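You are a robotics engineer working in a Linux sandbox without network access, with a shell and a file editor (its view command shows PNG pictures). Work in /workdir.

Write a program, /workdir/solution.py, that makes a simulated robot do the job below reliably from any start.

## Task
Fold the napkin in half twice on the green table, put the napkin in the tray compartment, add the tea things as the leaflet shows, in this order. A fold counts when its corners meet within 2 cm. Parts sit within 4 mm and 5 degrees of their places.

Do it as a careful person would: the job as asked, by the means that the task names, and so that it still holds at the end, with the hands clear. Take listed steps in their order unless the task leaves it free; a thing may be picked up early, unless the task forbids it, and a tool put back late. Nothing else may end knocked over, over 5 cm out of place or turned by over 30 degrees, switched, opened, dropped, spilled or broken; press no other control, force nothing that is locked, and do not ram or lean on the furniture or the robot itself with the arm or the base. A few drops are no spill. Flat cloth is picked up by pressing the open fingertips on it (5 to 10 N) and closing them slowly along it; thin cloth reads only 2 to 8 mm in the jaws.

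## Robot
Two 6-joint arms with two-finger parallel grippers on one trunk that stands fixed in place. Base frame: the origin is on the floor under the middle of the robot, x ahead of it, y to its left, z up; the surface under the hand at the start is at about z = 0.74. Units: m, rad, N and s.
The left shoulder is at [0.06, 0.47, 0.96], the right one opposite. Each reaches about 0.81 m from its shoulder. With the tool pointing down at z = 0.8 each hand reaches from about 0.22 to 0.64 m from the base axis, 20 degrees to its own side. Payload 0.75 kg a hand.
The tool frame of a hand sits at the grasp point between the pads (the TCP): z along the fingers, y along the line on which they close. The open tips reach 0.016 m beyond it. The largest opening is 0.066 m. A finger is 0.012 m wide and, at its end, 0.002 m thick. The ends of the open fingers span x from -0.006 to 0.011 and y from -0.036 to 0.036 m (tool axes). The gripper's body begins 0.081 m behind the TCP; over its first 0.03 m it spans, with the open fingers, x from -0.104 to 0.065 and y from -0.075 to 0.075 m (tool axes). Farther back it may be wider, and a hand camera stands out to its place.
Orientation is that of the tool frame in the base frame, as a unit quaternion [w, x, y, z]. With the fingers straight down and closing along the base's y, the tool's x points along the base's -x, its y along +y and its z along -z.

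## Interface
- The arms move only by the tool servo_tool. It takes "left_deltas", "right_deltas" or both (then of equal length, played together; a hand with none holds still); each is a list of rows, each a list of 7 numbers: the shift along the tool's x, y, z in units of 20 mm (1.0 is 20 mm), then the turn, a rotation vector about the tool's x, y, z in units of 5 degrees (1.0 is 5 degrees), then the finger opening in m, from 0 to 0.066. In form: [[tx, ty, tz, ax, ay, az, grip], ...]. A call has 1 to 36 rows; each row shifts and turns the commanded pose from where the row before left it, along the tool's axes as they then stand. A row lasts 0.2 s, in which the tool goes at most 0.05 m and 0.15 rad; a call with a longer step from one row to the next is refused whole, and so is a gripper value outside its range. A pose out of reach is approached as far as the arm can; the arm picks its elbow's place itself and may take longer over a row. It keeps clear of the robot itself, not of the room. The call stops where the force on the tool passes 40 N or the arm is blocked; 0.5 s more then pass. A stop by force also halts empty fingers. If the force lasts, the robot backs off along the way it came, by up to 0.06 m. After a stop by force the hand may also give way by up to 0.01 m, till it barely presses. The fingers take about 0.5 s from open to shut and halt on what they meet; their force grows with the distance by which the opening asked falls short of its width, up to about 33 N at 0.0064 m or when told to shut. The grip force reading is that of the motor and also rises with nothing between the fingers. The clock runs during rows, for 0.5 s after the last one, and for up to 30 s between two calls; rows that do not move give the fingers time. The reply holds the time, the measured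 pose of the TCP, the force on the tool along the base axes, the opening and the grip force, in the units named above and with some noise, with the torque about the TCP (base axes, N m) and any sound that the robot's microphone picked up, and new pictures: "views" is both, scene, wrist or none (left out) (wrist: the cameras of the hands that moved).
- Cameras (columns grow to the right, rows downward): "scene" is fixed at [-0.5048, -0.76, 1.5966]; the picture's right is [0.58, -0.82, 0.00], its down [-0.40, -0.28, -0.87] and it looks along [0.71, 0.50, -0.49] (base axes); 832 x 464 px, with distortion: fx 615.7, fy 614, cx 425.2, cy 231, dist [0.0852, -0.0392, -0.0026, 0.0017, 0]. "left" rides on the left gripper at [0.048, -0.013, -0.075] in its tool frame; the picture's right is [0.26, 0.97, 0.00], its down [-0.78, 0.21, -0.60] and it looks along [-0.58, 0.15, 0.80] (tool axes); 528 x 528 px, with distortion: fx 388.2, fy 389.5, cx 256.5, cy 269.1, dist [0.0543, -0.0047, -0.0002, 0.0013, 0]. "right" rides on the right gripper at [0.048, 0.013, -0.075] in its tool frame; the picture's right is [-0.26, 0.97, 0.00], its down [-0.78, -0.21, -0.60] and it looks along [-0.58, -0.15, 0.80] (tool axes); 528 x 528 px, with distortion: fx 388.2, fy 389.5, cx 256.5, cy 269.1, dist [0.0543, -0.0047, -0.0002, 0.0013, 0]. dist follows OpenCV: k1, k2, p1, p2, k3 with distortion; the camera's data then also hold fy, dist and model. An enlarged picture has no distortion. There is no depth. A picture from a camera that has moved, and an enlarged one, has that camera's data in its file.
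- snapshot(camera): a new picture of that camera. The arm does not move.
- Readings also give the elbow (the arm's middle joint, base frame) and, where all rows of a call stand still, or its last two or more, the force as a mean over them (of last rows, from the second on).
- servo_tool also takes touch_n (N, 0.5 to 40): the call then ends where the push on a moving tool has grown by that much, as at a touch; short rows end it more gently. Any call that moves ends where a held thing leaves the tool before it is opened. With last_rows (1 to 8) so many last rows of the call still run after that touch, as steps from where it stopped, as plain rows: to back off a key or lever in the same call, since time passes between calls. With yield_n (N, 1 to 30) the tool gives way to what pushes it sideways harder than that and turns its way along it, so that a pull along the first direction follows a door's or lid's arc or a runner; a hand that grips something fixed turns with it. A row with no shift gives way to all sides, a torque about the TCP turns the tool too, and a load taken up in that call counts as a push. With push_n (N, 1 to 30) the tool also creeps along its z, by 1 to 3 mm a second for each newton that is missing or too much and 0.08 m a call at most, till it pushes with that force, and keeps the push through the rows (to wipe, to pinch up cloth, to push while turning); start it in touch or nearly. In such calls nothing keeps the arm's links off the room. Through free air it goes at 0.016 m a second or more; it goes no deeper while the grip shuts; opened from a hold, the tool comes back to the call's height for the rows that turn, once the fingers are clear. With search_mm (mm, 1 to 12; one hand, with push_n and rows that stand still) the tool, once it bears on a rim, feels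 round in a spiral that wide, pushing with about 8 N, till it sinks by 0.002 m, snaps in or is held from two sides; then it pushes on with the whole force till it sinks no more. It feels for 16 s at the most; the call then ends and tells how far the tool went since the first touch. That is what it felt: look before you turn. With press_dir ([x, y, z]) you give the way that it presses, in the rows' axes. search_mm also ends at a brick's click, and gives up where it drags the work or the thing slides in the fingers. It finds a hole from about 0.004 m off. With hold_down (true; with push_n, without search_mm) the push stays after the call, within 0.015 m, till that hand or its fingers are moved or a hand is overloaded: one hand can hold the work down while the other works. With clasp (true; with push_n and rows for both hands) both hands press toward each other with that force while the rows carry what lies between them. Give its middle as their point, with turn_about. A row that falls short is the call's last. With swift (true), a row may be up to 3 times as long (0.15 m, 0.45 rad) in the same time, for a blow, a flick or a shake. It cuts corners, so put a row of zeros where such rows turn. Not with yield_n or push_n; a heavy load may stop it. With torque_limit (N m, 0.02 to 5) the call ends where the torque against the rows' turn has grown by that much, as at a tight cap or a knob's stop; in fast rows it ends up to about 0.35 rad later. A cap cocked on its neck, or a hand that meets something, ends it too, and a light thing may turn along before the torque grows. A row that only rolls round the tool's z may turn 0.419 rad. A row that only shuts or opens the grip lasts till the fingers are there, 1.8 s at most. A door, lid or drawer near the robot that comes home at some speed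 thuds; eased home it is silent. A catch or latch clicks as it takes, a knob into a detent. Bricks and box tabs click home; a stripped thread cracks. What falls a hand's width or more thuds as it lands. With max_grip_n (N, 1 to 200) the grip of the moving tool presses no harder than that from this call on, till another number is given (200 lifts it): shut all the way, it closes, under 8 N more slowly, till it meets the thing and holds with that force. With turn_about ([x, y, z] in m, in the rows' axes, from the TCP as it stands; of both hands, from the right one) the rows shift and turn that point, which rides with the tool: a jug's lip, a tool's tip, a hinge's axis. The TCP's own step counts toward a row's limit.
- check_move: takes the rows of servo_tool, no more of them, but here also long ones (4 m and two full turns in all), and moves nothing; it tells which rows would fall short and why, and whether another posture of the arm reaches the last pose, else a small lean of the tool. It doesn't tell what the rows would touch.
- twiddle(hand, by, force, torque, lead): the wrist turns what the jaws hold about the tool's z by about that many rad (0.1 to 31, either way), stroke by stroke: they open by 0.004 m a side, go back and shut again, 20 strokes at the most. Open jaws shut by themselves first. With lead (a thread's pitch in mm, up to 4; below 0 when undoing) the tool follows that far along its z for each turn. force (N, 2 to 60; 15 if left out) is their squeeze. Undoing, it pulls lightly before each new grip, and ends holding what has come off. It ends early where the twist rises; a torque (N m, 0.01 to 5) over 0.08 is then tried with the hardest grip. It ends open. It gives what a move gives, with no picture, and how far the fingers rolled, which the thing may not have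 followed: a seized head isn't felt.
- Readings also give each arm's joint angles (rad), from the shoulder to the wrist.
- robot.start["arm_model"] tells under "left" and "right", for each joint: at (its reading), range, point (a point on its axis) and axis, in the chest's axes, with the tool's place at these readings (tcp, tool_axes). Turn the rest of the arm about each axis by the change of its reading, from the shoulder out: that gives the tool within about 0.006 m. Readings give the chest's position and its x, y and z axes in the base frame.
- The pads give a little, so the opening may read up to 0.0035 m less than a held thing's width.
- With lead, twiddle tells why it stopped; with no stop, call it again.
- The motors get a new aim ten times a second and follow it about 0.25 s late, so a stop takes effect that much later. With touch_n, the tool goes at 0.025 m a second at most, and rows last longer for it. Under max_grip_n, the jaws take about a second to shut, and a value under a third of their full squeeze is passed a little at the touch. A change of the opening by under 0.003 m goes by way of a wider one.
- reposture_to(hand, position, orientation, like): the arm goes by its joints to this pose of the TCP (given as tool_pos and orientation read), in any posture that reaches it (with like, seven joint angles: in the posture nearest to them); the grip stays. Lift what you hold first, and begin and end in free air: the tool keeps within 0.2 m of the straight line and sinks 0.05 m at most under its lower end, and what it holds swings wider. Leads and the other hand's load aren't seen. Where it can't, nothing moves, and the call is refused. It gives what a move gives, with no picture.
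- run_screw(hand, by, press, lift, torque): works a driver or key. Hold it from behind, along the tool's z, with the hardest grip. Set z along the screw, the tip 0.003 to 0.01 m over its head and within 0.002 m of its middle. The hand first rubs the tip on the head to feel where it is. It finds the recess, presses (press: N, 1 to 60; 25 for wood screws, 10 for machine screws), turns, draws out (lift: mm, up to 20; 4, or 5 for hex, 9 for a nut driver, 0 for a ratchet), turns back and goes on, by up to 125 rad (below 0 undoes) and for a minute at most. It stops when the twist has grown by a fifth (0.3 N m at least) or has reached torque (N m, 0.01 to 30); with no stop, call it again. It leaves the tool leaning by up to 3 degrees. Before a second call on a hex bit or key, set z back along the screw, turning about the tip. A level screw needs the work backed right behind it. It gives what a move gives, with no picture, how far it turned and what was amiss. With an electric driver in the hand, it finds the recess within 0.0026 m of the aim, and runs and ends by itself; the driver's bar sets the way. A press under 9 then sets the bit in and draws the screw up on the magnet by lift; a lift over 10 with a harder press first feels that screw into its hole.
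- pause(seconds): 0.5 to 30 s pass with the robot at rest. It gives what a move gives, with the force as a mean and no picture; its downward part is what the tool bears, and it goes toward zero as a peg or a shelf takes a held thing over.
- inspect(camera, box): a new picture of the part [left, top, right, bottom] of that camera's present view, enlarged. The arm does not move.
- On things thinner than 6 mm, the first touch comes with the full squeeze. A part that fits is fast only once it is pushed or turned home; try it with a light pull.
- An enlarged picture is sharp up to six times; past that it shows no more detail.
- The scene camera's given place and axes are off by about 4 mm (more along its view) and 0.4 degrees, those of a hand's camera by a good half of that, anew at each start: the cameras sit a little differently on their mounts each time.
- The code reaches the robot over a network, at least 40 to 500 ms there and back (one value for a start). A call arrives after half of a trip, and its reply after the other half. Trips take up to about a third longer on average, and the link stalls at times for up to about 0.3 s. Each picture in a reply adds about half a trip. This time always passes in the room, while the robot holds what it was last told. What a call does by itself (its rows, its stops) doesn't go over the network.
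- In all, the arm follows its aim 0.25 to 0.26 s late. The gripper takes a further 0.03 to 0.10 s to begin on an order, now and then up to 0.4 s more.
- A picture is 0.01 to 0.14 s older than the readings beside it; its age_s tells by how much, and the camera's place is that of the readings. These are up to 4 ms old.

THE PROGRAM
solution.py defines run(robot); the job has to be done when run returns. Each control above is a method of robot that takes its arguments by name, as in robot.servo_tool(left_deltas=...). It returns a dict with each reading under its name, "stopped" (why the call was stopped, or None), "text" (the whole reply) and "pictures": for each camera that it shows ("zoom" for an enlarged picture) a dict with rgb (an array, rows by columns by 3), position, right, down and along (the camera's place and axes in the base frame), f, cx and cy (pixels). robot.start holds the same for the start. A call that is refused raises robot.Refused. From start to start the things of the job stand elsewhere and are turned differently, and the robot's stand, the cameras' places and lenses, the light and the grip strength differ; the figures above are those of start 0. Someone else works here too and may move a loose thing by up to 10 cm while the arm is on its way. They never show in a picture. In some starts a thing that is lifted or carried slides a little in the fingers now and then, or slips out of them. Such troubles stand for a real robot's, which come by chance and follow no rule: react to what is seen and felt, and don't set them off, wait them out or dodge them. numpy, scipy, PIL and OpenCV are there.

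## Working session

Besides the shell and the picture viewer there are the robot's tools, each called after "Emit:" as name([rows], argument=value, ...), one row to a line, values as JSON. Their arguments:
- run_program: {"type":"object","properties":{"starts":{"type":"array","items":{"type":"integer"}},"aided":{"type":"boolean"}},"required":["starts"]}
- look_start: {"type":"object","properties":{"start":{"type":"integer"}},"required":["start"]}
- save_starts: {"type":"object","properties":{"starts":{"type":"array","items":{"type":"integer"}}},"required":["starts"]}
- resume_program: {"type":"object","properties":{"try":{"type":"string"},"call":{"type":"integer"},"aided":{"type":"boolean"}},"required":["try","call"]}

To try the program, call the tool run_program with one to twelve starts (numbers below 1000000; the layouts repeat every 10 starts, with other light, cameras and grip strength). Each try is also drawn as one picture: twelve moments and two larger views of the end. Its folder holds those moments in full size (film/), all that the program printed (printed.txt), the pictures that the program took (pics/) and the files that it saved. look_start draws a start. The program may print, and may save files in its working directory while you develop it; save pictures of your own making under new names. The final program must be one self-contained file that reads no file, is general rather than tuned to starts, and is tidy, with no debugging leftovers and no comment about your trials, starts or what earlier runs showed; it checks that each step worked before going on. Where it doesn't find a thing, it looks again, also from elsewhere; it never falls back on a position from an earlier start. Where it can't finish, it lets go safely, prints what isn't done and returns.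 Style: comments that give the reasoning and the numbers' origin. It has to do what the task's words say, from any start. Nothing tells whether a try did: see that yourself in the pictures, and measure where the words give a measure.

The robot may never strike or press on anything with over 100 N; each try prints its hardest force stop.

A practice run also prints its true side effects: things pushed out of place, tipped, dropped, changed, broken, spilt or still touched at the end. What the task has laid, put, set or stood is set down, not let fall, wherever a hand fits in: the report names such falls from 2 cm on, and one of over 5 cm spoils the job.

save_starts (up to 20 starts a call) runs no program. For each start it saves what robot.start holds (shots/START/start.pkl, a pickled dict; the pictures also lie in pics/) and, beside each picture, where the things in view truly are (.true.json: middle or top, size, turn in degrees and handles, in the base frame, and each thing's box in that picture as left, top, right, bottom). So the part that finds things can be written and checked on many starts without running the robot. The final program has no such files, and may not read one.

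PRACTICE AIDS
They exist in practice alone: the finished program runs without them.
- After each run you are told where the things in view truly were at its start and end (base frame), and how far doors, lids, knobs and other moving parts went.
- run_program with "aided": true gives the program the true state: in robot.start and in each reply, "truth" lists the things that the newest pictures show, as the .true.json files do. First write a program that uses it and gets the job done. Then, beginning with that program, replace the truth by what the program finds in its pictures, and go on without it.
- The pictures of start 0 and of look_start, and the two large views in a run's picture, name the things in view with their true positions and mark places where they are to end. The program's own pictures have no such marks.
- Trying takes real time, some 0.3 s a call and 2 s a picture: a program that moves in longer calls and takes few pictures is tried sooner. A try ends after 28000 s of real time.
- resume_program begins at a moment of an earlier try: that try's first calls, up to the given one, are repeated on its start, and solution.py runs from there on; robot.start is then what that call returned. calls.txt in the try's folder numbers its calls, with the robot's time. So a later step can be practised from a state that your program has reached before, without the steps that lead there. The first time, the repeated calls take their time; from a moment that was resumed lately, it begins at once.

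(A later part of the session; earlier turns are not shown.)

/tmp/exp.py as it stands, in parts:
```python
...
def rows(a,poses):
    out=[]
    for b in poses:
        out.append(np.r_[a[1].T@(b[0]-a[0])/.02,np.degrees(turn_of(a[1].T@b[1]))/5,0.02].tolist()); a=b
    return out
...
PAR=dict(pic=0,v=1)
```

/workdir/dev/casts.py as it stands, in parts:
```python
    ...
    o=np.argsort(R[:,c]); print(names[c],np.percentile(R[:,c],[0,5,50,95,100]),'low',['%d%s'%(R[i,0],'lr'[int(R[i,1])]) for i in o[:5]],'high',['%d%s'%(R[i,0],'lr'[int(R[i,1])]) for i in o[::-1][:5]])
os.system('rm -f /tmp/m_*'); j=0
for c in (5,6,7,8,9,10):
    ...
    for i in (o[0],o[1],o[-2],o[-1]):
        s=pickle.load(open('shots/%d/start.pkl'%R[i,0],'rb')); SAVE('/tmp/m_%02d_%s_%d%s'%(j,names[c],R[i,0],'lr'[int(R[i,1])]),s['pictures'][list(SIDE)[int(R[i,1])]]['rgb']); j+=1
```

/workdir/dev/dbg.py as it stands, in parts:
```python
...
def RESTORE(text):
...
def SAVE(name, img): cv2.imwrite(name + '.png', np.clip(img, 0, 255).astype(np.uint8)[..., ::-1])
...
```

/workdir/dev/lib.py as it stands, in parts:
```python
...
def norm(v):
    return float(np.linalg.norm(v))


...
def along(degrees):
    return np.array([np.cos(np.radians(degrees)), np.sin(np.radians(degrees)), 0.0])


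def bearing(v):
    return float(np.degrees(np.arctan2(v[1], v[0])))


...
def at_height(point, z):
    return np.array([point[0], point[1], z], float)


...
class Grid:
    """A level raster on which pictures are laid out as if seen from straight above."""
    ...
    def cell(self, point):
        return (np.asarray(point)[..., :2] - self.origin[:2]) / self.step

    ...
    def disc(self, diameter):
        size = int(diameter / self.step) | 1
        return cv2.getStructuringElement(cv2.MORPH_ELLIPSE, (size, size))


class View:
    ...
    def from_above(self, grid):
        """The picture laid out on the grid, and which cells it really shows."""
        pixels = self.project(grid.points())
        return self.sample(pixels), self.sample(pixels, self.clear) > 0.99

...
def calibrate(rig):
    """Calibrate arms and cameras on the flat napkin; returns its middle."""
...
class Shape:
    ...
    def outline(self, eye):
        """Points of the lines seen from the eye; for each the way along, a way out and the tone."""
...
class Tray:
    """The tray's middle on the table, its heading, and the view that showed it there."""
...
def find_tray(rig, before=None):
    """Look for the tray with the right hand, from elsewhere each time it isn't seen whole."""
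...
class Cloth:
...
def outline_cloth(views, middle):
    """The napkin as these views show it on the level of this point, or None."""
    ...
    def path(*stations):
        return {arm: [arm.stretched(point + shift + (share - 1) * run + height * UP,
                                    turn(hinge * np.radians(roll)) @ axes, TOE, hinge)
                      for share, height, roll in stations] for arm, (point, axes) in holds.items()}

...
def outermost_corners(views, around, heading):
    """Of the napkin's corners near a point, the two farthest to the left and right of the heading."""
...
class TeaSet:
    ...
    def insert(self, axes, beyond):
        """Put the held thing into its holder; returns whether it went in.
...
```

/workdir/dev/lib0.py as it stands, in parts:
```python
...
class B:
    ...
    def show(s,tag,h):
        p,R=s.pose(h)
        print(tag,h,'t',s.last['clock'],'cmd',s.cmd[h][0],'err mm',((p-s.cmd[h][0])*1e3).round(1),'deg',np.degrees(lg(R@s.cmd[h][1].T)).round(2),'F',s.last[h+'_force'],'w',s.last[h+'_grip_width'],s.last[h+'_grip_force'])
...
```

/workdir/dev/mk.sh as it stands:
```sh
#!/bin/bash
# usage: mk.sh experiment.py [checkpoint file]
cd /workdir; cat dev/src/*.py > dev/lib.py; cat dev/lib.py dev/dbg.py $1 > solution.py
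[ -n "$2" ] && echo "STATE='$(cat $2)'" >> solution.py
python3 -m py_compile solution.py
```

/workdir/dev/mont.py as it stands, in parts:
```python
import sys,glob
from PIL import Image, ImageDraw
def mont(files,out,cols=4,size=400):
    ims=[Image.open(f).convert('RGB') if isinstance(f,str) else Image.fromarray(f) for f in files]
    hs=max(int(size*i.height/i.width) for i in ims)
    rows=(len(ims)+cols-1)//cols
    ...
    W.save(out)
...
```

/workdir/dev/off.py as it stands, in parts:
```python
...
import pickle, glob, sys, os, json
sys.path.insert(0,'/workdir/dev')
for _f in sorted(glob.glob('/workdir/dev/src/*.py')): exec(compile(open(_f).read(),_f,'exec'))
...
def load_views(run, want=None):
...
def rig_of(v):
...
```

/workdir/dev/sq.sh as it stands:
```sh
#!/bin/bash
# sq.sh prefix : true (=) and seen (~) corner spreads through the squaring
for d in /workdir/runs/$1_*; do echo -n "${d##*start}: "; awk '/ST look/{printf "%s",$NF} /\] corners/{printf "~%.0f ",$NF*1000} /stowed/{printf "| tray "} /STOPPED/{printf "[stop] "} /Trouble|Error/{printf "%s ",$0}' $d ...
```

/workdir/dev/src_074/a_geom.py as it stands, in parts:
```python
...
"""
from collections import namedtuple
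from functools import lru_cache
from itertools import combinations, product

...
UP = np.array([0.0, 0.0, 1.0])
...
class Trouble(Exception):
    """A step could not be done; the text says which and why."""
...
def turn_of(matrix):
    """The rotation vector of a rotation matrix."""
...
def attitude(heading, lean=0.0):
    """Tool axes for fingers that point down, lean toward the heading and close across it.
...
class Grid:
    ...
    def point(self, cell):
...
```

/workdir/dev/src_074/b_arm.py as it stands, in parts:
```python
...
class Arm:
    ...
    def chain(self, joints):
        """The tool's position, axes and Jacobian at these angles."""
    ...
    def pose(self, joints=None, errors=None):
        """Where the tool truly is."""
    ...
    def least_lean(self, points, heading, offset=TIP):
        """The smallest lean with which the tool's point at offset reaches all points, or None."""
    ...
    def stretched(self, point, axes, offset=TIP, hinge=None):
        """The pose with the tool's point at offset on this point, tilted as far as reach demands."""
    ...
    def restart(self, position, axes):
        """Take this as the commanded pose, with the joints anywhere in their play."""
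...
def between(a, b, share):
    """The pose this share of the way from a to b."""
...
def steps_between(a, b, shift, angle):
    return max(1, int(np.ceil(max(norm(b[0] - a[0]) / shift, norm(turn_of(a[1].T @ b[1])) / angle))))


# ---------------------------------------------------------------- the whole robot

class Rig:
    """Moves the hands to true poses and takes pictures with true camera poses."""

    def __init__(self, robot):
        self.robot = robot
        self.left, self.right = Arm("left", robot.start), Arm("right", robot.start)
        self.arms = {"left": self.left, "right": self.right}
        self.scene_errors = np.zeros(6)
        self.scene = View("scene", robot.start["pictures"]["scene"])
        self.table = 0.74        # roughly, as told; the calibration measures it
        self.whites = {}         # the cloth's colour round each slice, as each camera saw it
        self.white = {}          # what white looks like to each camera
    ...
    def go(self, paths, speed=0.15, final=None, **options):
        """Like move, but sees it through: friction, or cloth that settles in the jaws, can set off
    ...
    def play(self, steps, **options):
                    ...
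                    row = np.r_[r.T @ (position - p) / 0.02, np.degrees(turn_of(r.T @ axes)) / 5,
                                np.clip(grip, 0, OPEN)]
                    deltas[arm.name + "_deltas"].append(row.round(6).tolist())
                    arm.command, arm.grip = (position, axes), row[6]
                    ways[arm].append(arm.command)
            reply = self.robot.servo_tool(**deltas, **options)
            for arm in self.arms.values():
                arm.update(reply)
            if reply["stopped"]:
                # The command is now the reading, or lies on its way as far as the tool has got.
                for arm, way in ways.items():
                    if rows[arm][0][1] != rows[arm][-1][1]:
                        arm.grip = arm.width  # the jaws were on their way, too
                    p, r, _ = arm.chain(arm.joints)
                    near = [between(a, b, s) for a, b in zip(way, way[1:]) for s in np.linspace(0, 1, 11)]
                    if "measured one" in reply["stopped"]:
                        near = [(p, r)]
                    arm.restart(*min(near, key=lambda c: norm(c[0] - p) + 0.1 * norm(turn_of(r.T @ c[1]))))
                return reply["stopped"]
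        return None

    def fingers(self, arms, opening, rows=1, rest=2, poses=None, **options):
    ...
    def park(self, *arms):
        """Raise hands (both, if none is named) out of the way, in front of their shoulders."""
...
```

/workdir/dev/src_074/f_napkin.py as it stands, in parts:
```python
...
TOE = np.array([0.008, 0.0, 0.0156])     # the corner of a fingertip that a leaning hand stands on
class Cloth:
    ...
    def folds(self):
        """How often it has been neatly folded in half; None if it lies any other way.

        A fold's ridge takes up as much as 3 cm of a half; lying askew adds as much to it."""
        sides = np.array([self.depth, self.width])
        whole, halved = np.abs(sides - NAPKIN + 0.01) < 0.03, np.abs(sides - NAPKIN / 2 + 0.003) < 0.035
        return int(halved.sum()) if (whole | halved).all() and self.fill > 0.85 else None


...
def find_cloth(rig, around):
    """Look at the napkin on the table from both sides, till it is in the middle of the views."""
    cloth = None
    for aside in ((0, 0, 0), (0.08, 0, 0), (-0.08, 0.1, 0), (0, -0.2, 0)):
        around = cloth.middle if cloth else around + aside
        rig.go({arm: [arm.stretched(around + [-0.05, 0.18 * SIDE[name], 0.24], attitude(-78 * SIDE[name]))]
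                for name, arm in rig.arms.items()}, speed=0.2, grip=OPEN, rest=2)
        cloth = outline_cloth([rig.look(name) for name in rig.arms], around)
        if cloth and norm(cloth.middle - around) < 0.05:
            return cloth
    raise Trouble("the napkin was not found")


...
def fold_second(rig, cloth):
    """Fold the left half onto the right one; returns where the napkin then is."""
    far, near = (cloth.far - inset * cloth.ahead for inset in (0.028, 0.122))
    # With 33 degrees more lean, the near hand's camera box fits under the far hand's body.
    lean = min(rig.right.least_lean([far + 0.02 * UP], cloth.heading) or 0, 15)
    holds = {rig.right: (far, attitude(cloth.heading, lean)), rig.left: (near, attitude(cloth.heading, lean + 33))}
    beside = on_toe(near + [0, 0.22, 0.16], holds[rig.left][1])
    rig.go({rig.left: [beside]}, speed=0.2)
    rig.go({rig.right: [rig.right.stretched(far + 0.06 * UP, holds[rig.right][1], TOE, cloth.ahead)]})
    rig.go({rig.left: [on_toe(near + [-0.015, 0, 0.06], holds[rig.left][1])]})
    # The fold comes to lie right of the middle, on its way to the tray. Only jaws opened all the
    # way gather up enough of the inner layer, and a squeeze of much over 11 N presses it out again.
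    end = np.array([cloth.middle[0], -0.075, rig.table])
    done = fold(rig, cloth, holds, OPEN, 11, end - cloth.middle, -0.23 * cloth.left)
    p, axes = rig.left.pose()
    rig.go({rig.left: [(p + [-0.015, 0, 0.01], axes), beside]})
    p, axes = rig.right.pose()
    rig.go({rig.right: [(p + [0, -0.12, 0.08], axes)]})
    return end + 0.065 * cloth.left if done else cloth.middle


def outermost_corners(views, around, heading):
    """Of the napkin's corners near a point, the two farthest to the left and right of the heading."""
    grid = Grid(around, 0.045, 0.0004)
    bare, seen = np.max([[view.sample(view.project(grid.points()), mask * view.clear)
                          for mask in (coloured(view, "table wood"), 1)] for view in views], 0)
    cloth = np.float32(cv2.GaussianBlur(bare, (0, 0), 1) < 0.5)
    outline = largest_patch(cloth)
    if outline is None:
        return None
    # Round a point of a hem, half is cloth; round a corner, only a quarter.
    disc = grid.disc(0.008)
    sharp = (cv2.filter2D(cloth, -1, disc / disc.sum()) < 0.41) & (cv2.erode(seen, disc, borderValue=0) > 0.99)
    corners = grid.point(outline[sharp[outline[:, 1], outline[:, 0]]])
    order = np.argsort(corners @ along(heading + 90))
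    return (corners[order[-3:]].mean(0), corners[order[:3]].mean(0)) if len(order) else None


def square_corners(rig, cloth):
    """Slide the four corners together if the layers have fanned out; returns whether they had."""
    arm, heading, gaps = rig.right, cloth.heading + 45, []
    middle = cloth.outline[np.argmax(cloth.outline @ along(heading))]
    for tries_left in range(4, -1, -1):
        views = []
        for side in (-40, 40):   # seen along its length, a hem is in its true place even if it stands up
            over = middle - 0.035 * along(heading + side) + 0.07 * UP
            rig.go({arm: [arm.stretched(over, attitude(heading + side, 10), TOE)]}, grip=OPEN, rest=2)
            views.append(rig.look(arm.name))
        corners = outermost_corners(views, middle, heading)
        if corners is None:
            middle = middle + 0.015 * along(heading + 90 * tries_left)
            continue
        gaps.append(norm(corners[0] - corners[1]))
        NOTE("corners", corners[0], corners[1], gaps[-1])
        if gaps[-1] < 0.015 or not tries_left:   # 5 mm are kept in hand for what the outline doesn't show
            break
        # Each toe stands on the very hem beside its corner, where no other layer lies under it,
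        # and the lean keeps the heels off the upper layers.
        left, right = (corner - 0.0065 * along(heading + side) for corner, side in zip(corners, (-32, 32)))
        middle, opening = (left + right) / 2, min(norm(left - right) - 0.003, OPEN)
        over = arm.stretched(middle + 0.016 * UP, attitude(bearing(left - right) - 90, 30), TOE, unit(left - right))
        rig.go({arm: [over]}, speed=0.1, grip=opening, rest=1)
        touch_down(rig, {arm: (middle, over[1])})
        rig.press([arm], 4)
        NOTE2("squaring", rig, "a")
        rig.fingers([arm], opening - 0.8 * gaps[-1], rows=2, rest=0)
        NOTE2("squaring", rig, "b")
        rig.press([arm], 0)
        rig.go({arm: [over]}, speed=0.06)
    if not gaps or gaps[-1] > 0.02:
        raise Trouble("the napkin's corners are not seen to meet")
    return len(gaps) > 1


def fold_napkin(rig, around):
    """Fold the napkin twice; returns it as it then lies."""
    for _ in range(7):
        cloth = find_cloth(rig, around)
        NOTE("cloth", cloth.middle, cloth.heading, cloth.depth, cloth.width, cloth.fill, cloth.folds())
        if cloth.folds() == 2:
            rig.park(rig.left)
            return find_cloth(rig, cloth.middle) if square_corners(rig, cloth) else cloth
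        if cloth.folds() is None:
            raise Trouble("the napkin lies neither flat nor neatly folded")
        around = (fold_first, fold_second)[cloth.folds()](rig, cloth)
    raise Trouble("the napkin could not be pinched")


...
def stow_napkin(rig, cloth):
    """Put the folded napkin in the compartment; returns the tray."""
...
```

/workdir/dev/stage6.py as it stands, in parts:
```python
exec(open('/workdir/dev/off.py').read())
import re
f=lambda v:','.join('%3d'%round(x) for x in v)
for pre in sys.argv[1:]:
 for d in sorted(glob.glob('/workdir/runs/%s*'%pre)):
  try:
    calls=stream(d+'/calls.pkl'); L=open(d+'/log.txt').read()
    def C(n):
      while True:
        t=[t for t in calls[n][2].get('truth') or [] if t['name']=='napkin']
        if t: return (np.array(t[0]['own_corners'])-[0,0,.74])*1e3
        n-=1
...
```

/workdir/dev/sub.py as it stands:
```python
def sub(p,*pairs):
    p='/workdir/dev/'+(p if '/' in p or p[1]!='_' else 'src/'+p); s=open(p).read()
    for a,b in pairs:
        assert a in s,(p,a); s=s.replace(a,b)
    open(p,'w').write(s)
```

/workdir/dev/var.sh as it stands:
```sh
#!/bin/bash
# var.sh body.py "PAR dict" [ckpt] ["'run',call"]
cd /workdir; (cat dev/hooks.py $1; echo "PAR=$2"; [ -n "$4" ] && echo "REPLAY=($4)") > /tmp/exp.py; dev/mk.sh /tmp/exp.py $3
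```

```bash
cd /workdir/dev; cat > /tmp/t.py <<'E'
import sys,re; sys.path.insert(0,'/workdir/dev')
from off import *
os.system('rm -f /tmp/m_*'); out=[]
for d in sorted(glob.glob('/workdir/runs/06[45]_*')+glob.glob('/workdir/runs/07[15]*')+glob.glob('/workdir/runs/05[4-9]*')):
    if not os.path.exists(d+'/log.txt'): continue
    L=open(d+'/log.txt').read(); ns=[int(x) for x in re.findall(r'\[(\d+) \d+s\] stowed',L)]
    if not ns: continue
    try: V=load_views(d,lambda x:x['n']==ns[-1])
    except Exception as e: continue
    v=V[0]; c=outline_cloth(V,at_height(v.truth['napkin']['centre'],v.table+.006))
    h=c.heading+135; m=c.outline[np.argmax(c.outline@along(h))]
    r=outermost_corners(V,m,h); gap=r and round(norm(r[0]-r[1])*1e3)
    g=Grid(m-.015*along(h),.04,.0005); im=v.from_above(g)[0]
    for p in r or []: cv2.circle(im,tuple(int(x) for x in g.cell(p).round()),2,(255,0,0),-1)
    SAVE('/tmp/m_%02d_%s'%(gap or 0,d[15:].replace('start','')),np.rot90(im,1)[:,::-1]); out.append((gap,round(c.fill,2)))
print(sorted(out,key=lambda x:x[0] or 0))
E
python3 /tmp/t.py; python3 mont.py 11 165 /tmp/m_*
```

```text
[(None, 0.95), (0, 0.91), (0, 0.91), (0, 0.94), (None, 0.97), (0, 0.92), (None, 0.93), (0, 0.94), (0, 0.96), (0, 0.95), (0, 0.88), (0, 0.91), (0, 0.91), (None, 0.92), (1, 0.9), (1, 0.87), (1, 0.94), (1, 0.96), (1, 0.91), (1, 0.93), (1, 0.95), (1, 0.93), (1, 0.9), (1, 0.86), (1, 0.93), (1, 0.95), (1, 0.91), (1, 0.92), (1, 0.97), (2, 0.93), (2, 0.94), (2, 0.93), (3, 0.88), (3, 0.95), (5, 0.93), (6, 0.9), (6, 0.97), (7, 0.91), (7, 0.93), (7, 0.95), (8, 0.93), (8, 0.93), (8, 0.95), (9, 0.94), (9, 0.93), (10, 0.94), (10, 0.93), (11, 0.92), (11, 0.92), (13, 0.92), (15, 0.93), (15, 0.96), (15, 0.92), (15, 0.92), (15, 0.91), (16, 0.97), (18, 0.91), (19, 0.94), (20, 0.88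), (22, 0.94), (23, 0.93), (24, 0.92), (24, 0.96), (31, 0.87)]
```

View /tmp/a.png

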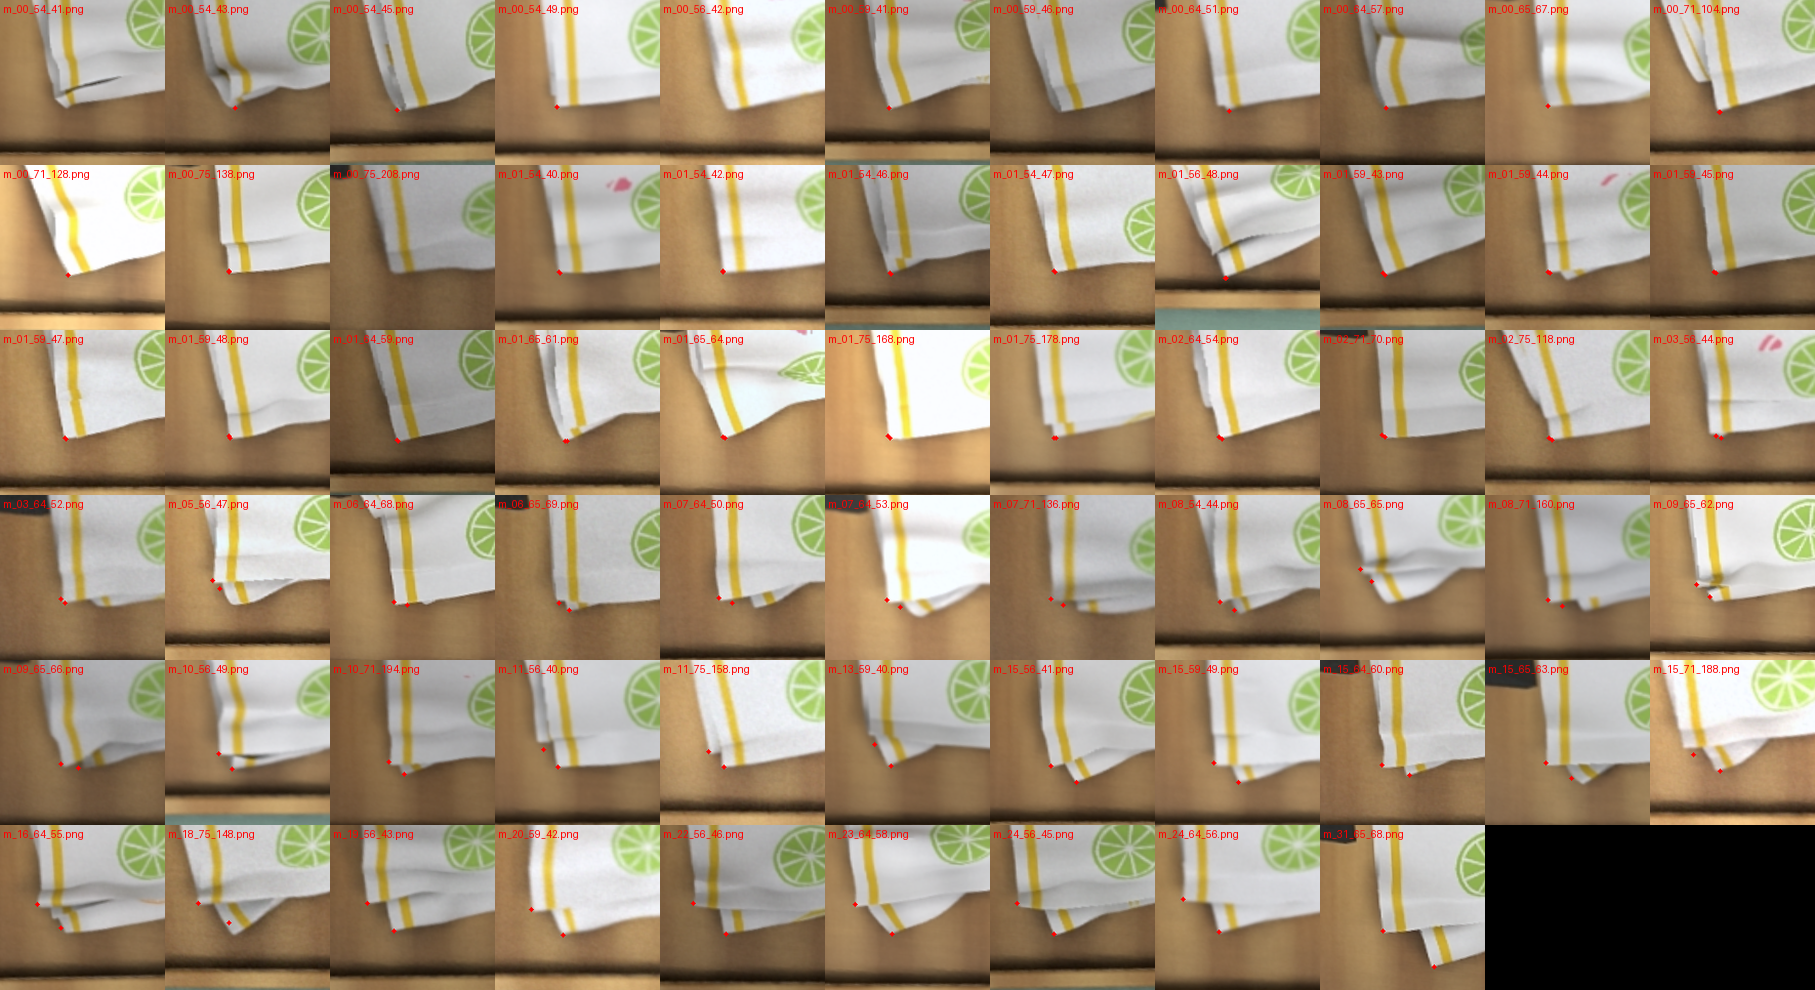

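```bash
cd /workdir/dev; cat > /tmp/s.py <<'E'
from sub import sub
sub('a_geom.py',('''"""
from collections import namedtuple
''','''"""
import re
from collections import namedtuple
'''))
sub('b_arm.py',('''            if reply["stopped"]:
                # The command is now the reading, or lies on its way as far as the tool has got.
                for arm, way in ways.items():
                    if rows[arm][0][1] != rows[arm][-1][1]:
                        arm.grip = arm.width  # the jaws were on their way, too
                    p, r, _ = arm.chain(arm.joints)
                    near = [between(a, b, s) for a, b in zip(way, way[1:]) for s in np.linspace(0, 1, 11)]
                    if "measured one" in reply["stopped"]:
                        near = [(p, r)]
                    arm.restart(*min(near, key=lambda c: norm(c[0] - p) + 0.1 * norm(turn_of(r.T @ c[1]))))
                return reply["stopped"]
        return None
''','''            # A row that falls short ends the call as well, though only the text says so.
            stopped = reply["stopped"] or "\\n".join(re.findall(r".* hand out of reach.*", reply["text"]))
            if stopped:
                for arm, way in ways.items():
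                    if rows[arm][0][1] != rows[arm][-1][1]:
                        arm.grip = arm.width  # the jaws were on their way, too
                    arm.restart(*command_after(stopped, arm, way))
                return stopped
        return None
'''),
('''    return max(1, int(np.ceil(max(norm(b[0] - a[0]) / shift, norm(turn_of(a[1].T @ b[1])) / angle))))
''','''    return max(1, int(np.ceil(max(norm(b[0] - a[0]) / shift, norm(turn_of(a[1].T @ b[1])) / angle))))


def command_after(stopped, arm, way):
    """An arm's commanded pose once a call along the poses of this way has ended early."""
    p, r, _ = arm.chain(arm.joints)
    if "measured one" in stopped:
        return p, r
    short = re.findall(r"(\\w+) hand out of reach.*?row (\\d+).*?short by ([\\d.]+) m", stopped)
    if short:
        row = min(int(number) for _, number, _ in short)
        lack = sum(float(length) for hand, _, length in short if hand == arm.name)
        return between(way[row], way[row - 1], lack / max(lack, norm(way[row][0] - way[row - 1][0]), 1e-6))
    near = [between(a, b, s) for a, b in zip(way, way[1:]) for s in np.linspace(0, 1, 11)]
    return min(near, key=lambda c: norm(c[0] - p) + 0.1 * norm(turn_of(r.T @ c[1])))
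'''))
sub('f_napkin.py',('''and self.fill > 0.85 else None''','''and self.fill > 0.78 else None'''),
('''        A fold's ridge takes up as much as 3 cm of a half; lying askew adds as much to it."""''',
'''        A fold's ridge takes up as much as 3 cm of a half; lying askew adds as much to it, and
        leaves up to a fifth of the rectangle bare."""'''),
('''    """Look at the napkin on the table from both sides, till it is in the middle of the views."""
    cloth = None
    for aside in ((0, 0, 0), (0.08, 0, 0), (-0.08, 0.1, 0), (0, -0.2, 0)):
        around = cloth.middle if cloth else around + aside
''','''    """Look at the napkin on the table from both sides, till it shows whole in the middle of the views."""
    cloth = None
    for aside in np.array([(0, 0, 0), (0.08, 0, 0), (-0.08, 0.1, 0), (0, -0.2, 0)]):
        around = cloth.middle + aside / 5 if cloth else around + aside
'''),
('''        if cloth and norm(cloth.middle - around) < 0.05:
            return cloth
    raise Trouble("the napkin was not found")
''','''        if cloth and cloth.folds() is not None and norm(cloth.middle - around) < 0.05:
            return cloth
    raise Trouble("the napkin lies neither flat nor neatly folded" if cloth else "the napkin was not found")
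'''),
('''        if cloth.folds() is None:
            raise Trouble("the napkin lies neither flat nor neatly folded")
''',''),
('''    # With 33 degrees more lean, the near hand's camera box fits under the far hand's body.
    lean = min(rig.right.least_lean([far + 0.02 * UP], cloth.heading) or 0, 15)
    holds = {rig.right: (far, attitude(cloth.heading, lean)), rig.left: (near, attitude(cloth.heading, lean + 33))}
''','''    # With 35 degrees more lean, the near hand's camera box fits under the far hand's wrist.
    # Beyond 48 degrees, its camera would touch the table.
    lean = min(rig.right.least_lean([far + 0.02 * UP], cloth.heading) or 0, 15)
    holds = {rig.right: (far, attitude(cloth.heading, lean)),
             rig.left: (near, attitude(cloth.heading, min(lean + 35, 48)))}
'''),
('''    p, axes = rig.left.pose()
    rig.go({rig.left: [(p + [-0.015, 0, 0.01], axes), beside]})
    p, axes = rig.right.pose()
    rig.go({rig.right: [(p + [0, -0.12, 0.08], axes)]})
''','''    # The hands overlap from above, so they part on the level before they rise.
    (p, r), (q, s) = rig.left.pose(), rig.right.pose()
    rig.go({rig.left: [(p + [-0.015, 0.04, 0], r), beside],
            rig.right: [(q + [0, -0.04, 0.01], s), (q + [0, -0.12, 0.08], s)]})
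'''),
('''def square_corners(rig, cloth):
    """Slide the four corners together if the layers have fanned out; returns whether they had."""
    arm, heading, gaps = rig.right, cloth.heading + 45, []
''','''def gather_corners(rig, cloth, heading, within):
    """Slide the corners toward this heading together till they meet; returns each gap that was seen."""
    arm, gaps = rig.right, []
'''),
('''        if gaps[-1] < 0.015 or not tries_left:   # 5 mm are kept in hand for what the outline doesn't show
''','''        if gaps[-1] < within or not tries_left:
'''),
('''    if not gaps or gaps[-1] > 0.02:
        raise Trouble("the napkin's corners are not seen to meet")
    return len(gaps) > 1
''','''    rig.go({arm: [arm.stretched(middle + 0.08 * UP, attitude(min(heading, 90), 10), TOE)]})  # unwinds the wrist
    return gaps


def square_corners(rig, cloth):
    """Bring the corners together if the layers have fanned out; returns whether they had."""
    ends = gather_corners(rig, cloth, cloth.heading + 135, 0.018)
    gaps = gather_corners(rig, cloth, cloth.heading + 45, 0.015)
    if not gaps or gaps[-1] > 0.02:
        raise Trouble("the napkin's corners are not seen to meet")
    return len(gaps) > 1 or len(ends) > 1
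'''))
E
PYTHONPATH=. python3 /tmp/s.py; cat > e36b.py <<'E'
def main(robot):
    rig,x=RESTORE(STATE)
    if 'tray' in x:
        def look():
            t=find_tray(rig,Tray(*x['tray'],None)); return outline_cloth([t.view],t.point(COMPARTMENT,TRAY_FLOOR))
    else:
        def look():
            c=find_cloth(rig,x['middle']); rig.park(rig.left); return c
    square_corners(rig,look()); c=look(); LOG('end',c.depth,c.width,c.fill)
E
cat > multi.py <<'E'
# multi.py run:call ... : append a table of checkpoints, picked by the readings at the resumed moment
import sys,pickle
sys.path.insert(0,'/workdir/dev')
out=[]
for a in sys.argv[1:]:
    r,n=a.split(':')
    with open('/workdir/runs/%s/calls.pkl'%r,'rb') as f:
        for _ in range(int(n)+1):
            c=pickle.load(f)
            if 'clock' in c[2]: t=c[2]['clock']
    out.append((t,open('/workdir/runs/%s/ckpt_n%s.txt'%(r,n)).read())); print(a,t)
open('/workdir/solution.py','a').write('\nSTATES=%r\n_main=main\ndef main(robot):\n    global STATE\n    t=robot.start.get("clock") or robot._r.pause(seconds=.5)["clock"]-.7\n    STATE=min(STATES,key=lambda s:abs(s[0]-t))[1]; _main(robot)\n'%out)
E
cd ../runs; grep -H stowed 065_start68/log.txt 064_start56/log.txt 056_start45/log.txt 064_start58/log.txt 056_start46/log.txt 059_start42/log.txt 075_start148/log.txt| cut -c1-50; grep -H "\] cloth.* 2$" 065_start68/log.txt 064_start56/log.txt 064_start58/log.txt 075_start148/log.txt | cut -c1-50; head -3 056_start45/log.txt
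```

```text
065_start68/log.txt:[109 222s] stowed [-0.0005 -0.
064_start56/log.txt:[92 163s] stowed [ 0.0011 -0.0
056_start45/log.txt:[85 185s] stowed [-0.0106 -0.0
064_start58/log.txt:[92 165s] stowed [-0.0027 -0.0
056_start46/log.txt:[88 192s] stowed [-0.0062  0.0
059_start42/log.txt:[90 171s] stowed [-0.0076  0.0
075_start148/log.txt:[92 187s] stowed [-0.0053  0.
065_start68/log.txt:[69 142s] cloth [ 0.3901 -0.00
064_start56/log.txt:[68 120s] cloth [ 0.3697 -0.02
064_start58/log.txt:[69 122s] cloth [ 0.3943 -0.02
075_start148/log.txt:[69 141s] cloth [ 0.3884 -0.0
[25 46s]  TRUE [0.474 0.04  0.74 ] top 0.74 d01,02,03,12,13,23 [319. 452. 319. 319. 452. 319.] [[-168, 151], [-151, -168], [168, -151], [151, 168]]
[25 46s] CKPT n25
[25 46s] cloth [0.4743 0.0452 0.742 ] 3.8956 0.3223 0.3219 0.9962 0
```

```bash
cd /workdir; dev/var.sh dev/e36b.py "dict(pic=1)"; python3 dev/multi.py 065_start68:109 064_start56:92 056_start45:85 056_start46:88 065_start68:69 064_start56:68
```

```text
065_start68:109 221.7
064_start56:92 162.8
056_start45:85 185.2
056_start46:88 192.4
065_start68:69 142.2
064_start56:68 119.7
```

Emit:
resume_program(try="065_start68", call=109, aided=true)

```text
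start 68: the program ran to its end; ended at 268 s after 26 calls; force stops 0; side effects: none; picture: runs/081_start68/film.png
truly, at the start (base frame, m): napkin middle [0.524, 0.04, 0.74], its own corners [[0.356, 0.191, 0.74], [0.373, -0.128, 0.74], [0.692, -0.112, 0.74], [0.675, 0.208, 0.74]], 100% lying open; green table top [0.664, 0.0, 0.74], turned -90.0 degrees; tray compartment top [0.468, -0.315, 0.746], turned -90.0 degrees; pink tea beaker middle [0.713, 0.334, 0.785], turned -111.0 degrees; steel tea strainer middle [0.618, 0.33, 0.773], turned -75.0 degrees; panda lid middle [0.391, 0.447, 0.759], turned -68.0 degrees; green tea caddy middle [0.643, 0.245, 0.771], turned -85.0 degrees; yellow sugar pot middle [0.53, 0.33, 0.766], turned -115.0 degrees; yellow sugar lid middle [0.438, 0.332, 0.755], turned -86.0 degrees; bamboo tea tray middle [0.516, -0.315, 0.752], turned -90.0 degrees; pink sticker tin middle [0.434, 1.035, 0.748], turned -6.0 degrees
truly, at the end (base frame, m): napkin middle [0.462, -0.321, 0.751], its own corners [[0.524, -0.241, 0.75], [0.516, -0.247, 0.747], [0.515, -0.245, 0.746], [0.526, -0.249, 0.746]], 19% lying open; green table top [0.664, 0.0, 0.74], turned -90.0 degrees; tray compartment top [0.468, -0.315, 0.746], turned -90.0 degrees; pink tea beaker middle [0.713, 0.334, 0.785], turned -111.0 degrees; steel tea strainer middle [0.618, 0.33, 0.773], turned -75.0 degrees; panda lid middle [0.391, 0.447, 0.759], turned -68.0 degrees; green tea caddy middle [0.643, 0.245, 0.771], turned -85.0 degrees; yellow sugar pot middle [0.53, 0.33, 0.766], turned -115.0 degrees; yellow sugar lid middle [0.438, 0.332, 0.755], turned -86.0 degrees; bamboo tea tray middle [0.516, -0.315, 0.752], turned -90.0 degrees
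```

Emit:
resume_program(try="064_start56", call=92, aided=true)

```text
start 56: the program ran to its end; ended at 207 s after 26 calls; force stops 0; side effects: none; picture: runs/082_start56/film.png
truly, at the start (base frame, m): napkin middle [0.474, 0.04, 0.74], its own corners [[0.306, 0.191, 0.74], [0.323, -0.128, 0.74], [0.642, -0.112, 0.74], [0.625, 0.208, 0.74]], 100% lying open; green table top [0.614, 0.0, 0.74], turned -90.0 degrees; tray compartment top [0.418, -0.315, 0.746], turned -90.0 degrees; pink tea beaker middle [0.613, 0.382, 0.785], turned -85.0 degrees; steel tea strainer middle [0.499, 0.394, 0.773], turned -53.0 degrees; panda lid middle [0.314, 0.399, 0.759], turned -66.0 degrees; green tea caddy middle [0.637, 0.272, 0.771], turned -109.0 degrees; yellow sugar pot middle [0.549, 0.305, 0.766], turned -92.0 degrees; yellow sugar lid middle [0.319, 0.262, 0.755], turned -98.0 degrees; pink sticker tin middle [0.384, 1.035, 0.748], turned -6.0 degrees; bamboo tea tray middle [0.466, -0.315, 0.752], turned -90.0 degrees
truly, at the end (base frame, m): napkin middle [0.412, -0.309, 0.751], its own corners [[0.482, -0.225, 0.766], [0.479, -0.233, 0.757], [0.465, -0.228, 0.746], [0.482, -0.232, 0.762]], 20% lying open; green table top [0.614, 0.0, 0.74], turned -90.0 degrees; tray compartment top [0.418, -0.315, 0.746], turned -90.0 degrees; pink tea beaker middle [0.613, 0.382, 0.785], turned -85.0 degrees; steel tea strainer middle [0.499, 0.394, 0.773], turned -53.0 degrees; panda lid middle [0.314, 0.399, 0.759], turned -66.0 degrees; green tea caddy middle [0.637, 0.272, 0.771], turned -109.0 degrees; yellow sugar pot middle [0.549, 0.305, 0.766], turned -92.0 degrees; bamboo tea tray middle [0.466, -0.315, 0.752], turned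 -90.0 degrees
```

```bash
cd /workdir; dev/sq.sh '08[12]'; grep -h "STOPP\|end\|Error\|Trouble" runs/08[12]*/log.txt; python3 dev/mont.py 8 240 runs/08[12]*/s[0-9]*.png
```

```text
68: =17~30 =11~8 =11~8 
56: =16~55 =26~1 =26~2 
[135 267s] end 0.1508965874841276 0.1491995305707952 0.9054265836688851
[118 206s] end 0.16075743333009462 0.15189727103462555 0.8787762523152367
```

View /tmp/a.png

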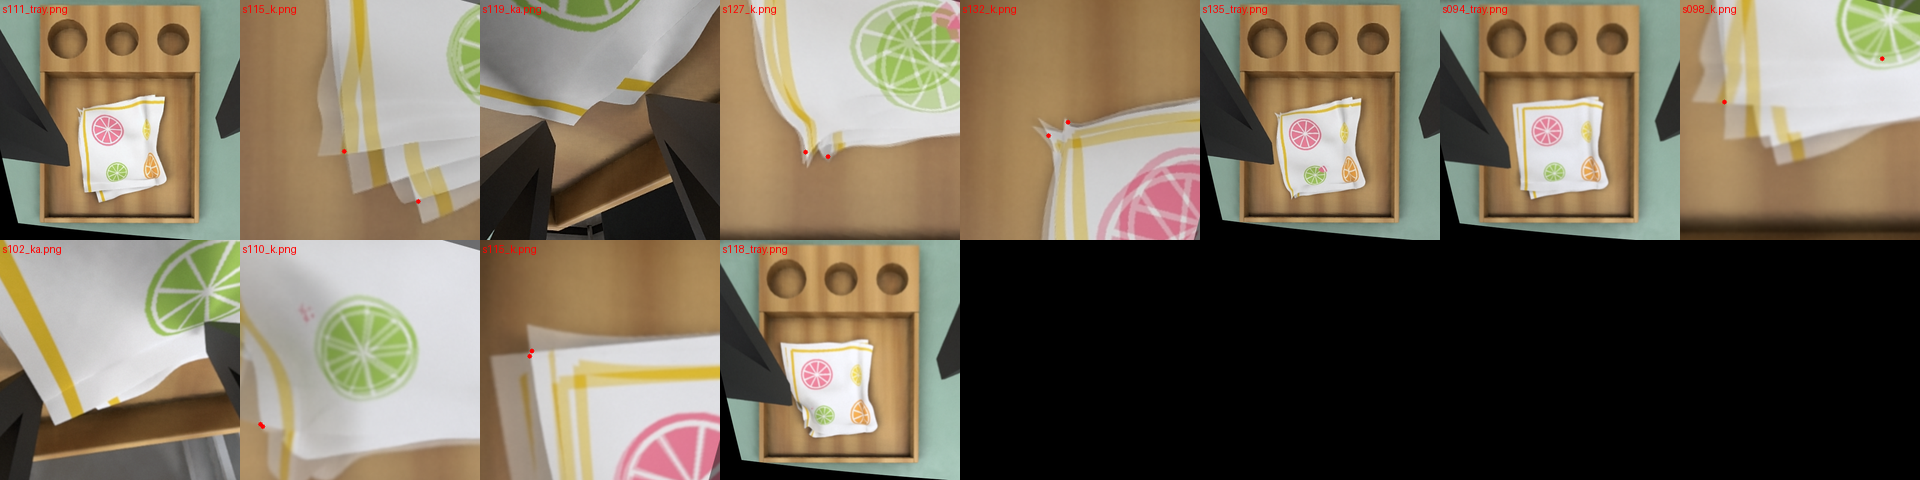

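```bash
cd /workdir/dev; uptime; cat > /tmp/s.py <<'E'
from sub import sub
sub('f_napkin.py',('''    cloth = np.float32(cv2.GaussianBlur(bare, (0, 0), 1) < 0.5)
''','''    # Closing takes out the thin pale lines of the print that have the table's hue.
    cloth = cv2.morphologyEx(np.float32(cv2.GaussianBlur(bare, (0, 0), 1) < 0.5), cv2.MORPH_CLOSE, grid.disc(0.003))
'''))
E
PYTHONPATH=. python3 /tmp/s.py
cat > /tmp/t.py <<'E'
import sys,re; sys.path.insert(0,'/workdir/dev')
from off import *
os.system('rm -f /tmp/m_*'); out=[]
for d in sorted(glob.glob('/workdir/runs/06[45]_*')+glob.glob('/workdir/runs/07[15]*')+glob.glob('/workdir/runs/08[12]*')):
    L=open(d+'/log.txt').read()
    for n,a,b,g in re.findall(r'\[(\d+) \d+s\] corners \[(.*?)\] \[(.*?)\] ([\d.]+)',L):
        n=int(n); a,b=(np.array(x.split(),float) for x in (a,b))
        V=load_views(d,lambda x:x['n'] in (n,n-2))
        hs=[bearing(rig_of(v).right.pose(v.joints)[1][:,1])-90 for v in V]; h=hs[0]+40
        ps=[rig_of(v).right.pose(v.joints) for v in V]; m=at_height(np.mean([p+r@TOE+.035*along(x) for (p,r),x in zip(ps,hs)],0),a[2])
        r=outermost_corners(V,m,h); C=np.array(V[1].truth['napkin']['own_corners'])
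        out.append((d[15:].replace('start',''),n,round(float(g)*1e3),r and round(norm(r[0]-r[1])*1e3),round(1e3*np.linalg.norm(C[:,None]-C,axis=2).max()),round(1e3*np.ptp(C[:,2]))))
print(len(out),[o for o in out if o[3] is None or abs(o[2]-o[3])>2]); print([o for o in out if o[5]>5])
E
python3 /tmp/t.py
```

```text
 12:37:35 up 12:17,  0 users,  load average: 0.06, 0.04, 0.00
96 [('64_57', 74, 6, 3, 15, 2), ('64_59', 125, 40, 6, 6, 3), ('64_68', 96, 37, 22, 25, 3), ('64_68', 109, 66, 3, 19, 12), ('65_64', 142, 5, 2, 9, 3), ('71_104', 133, 14, 10, 12, 5), ('71_136', 110, 27, 6, 7, 0), ('75_118', 85, 9, 6, 10, 2), ('82_56', 98, 55, 23, 17, 1)]
[('64_68', 109, 66, 3, 19, 12), ('64_68', 123, 65, 64, 38, 11), ('65_64', 91, 16, 16, 15, 7), ('71_104', 72, 42, 43, 41, 6), ('75_118', 109, 10, 11, 18, 10), ('82_56', 110, 1, 3, 26, 20), ('82_56', 115, 2, 2, 26, 20)]
```

```bash
cd /workdir/dev; cat > /tmp/s.py <<'E'
from sub import sub
sub('f_napkin.py',('''def gather_corners(rig, cloth, heading, within):
    """Slide the corners toward this heading together till they meet; returns each gap that was seen."""
    arm, gaps = rig.right, []
''','''def square_corners(rig, cloth, aside=45, within=0.015):
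    """Slide corners together if the layers have fanned out; returns whether they had.

    The napkin's own four lie 45 degrees aside from its heading. Of the 2 cm allowed, 5 mm are
    kept in hand for those that the outline doesn't show."""
    arm, heading, gaps = rig.right, cloth.heading + aside, []
'''),
('''        for side in (-40, 40):   # seen along its length, a hem is in its true place even if it stands up
            over = middle - 0.035 * along(heading + side) + 0.07 * UP
            rig.go({arm: [arm.stretched(over, attitude(heading + side, 10), TOE)]}, grip=OPEN, rest=2)
''','''        # Seen along its length, a hem is in its true place even if it stands up. Starting with
        # the view to the left keeps the wrist from turning the wrong way round.
        for way in sorted((heading - 40, heading + 40), key=lambda way: abs(way - 90)):
            over = middle - 0.035 * along(way) + 0.07 * UP
            rig.go({arm: [arm.stretched(over, attitude(way, 10), TOE)]}, grip=OPEN, rest=2)
'''),
('''    rig.go({arm: [arm.stretched(middle + 0.08 * UP, attitude(min(heading, 90), 10), TOE)]})  # unwinds the wrist
    return gaps


def square_corners(rig, cloth):
    """Bring the corners together if the layers have fanned out; returns whether they had."""
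    ends = gather_corners(rig, cloth, cloth.heading + 135, 0.018)
    gaps = gather_corners(rig, cloth, cloth.heading + 45, 0.015)
''',''),
('''    return len(gaps) > 1 or len(ends) > 1
''','''    return len(gaps) > 1
'''),
('''                square_corners(rig, cloth)
                return tray
''','''                try:             # the two ends of the first fold are corners of the second, too
                    square_corners(rig, cloth, 135, 0.018)
                except Trouble as why:
                    print(f"The ends of the first fold may lie apart: {why}.")
                square_corners(rig, cloth)
                return tray
'''))
E
PYTHONPATH=. python3 /tmp/s.py
cat > e37b.py <<'E'
_sq=square_corners
def square_corners(rig,cloth,aside=45,within=.015):
    if aside>90: LOG('NEAR')
    try: return _sq(rig,cloth,aside,PAR['w'] if aside>90 else within)
    finally:
        if aside>90: LOG('FAR')
def main(robot):
    rig=Rig(robot); m=calibrate(rig)
    c=fold_napkin(rig,m); t=stow_napkin(rig,c); find_tray(rig,t)
E
sed -i 's#/stowed/#/NEAR|FAR/{printf "%s ",$3} /stowed/#' sq.sh; cd ..; dev/var.sh dev/e37b.py "dict(pic=1,w=.009)"
```

```text
(no output)
```

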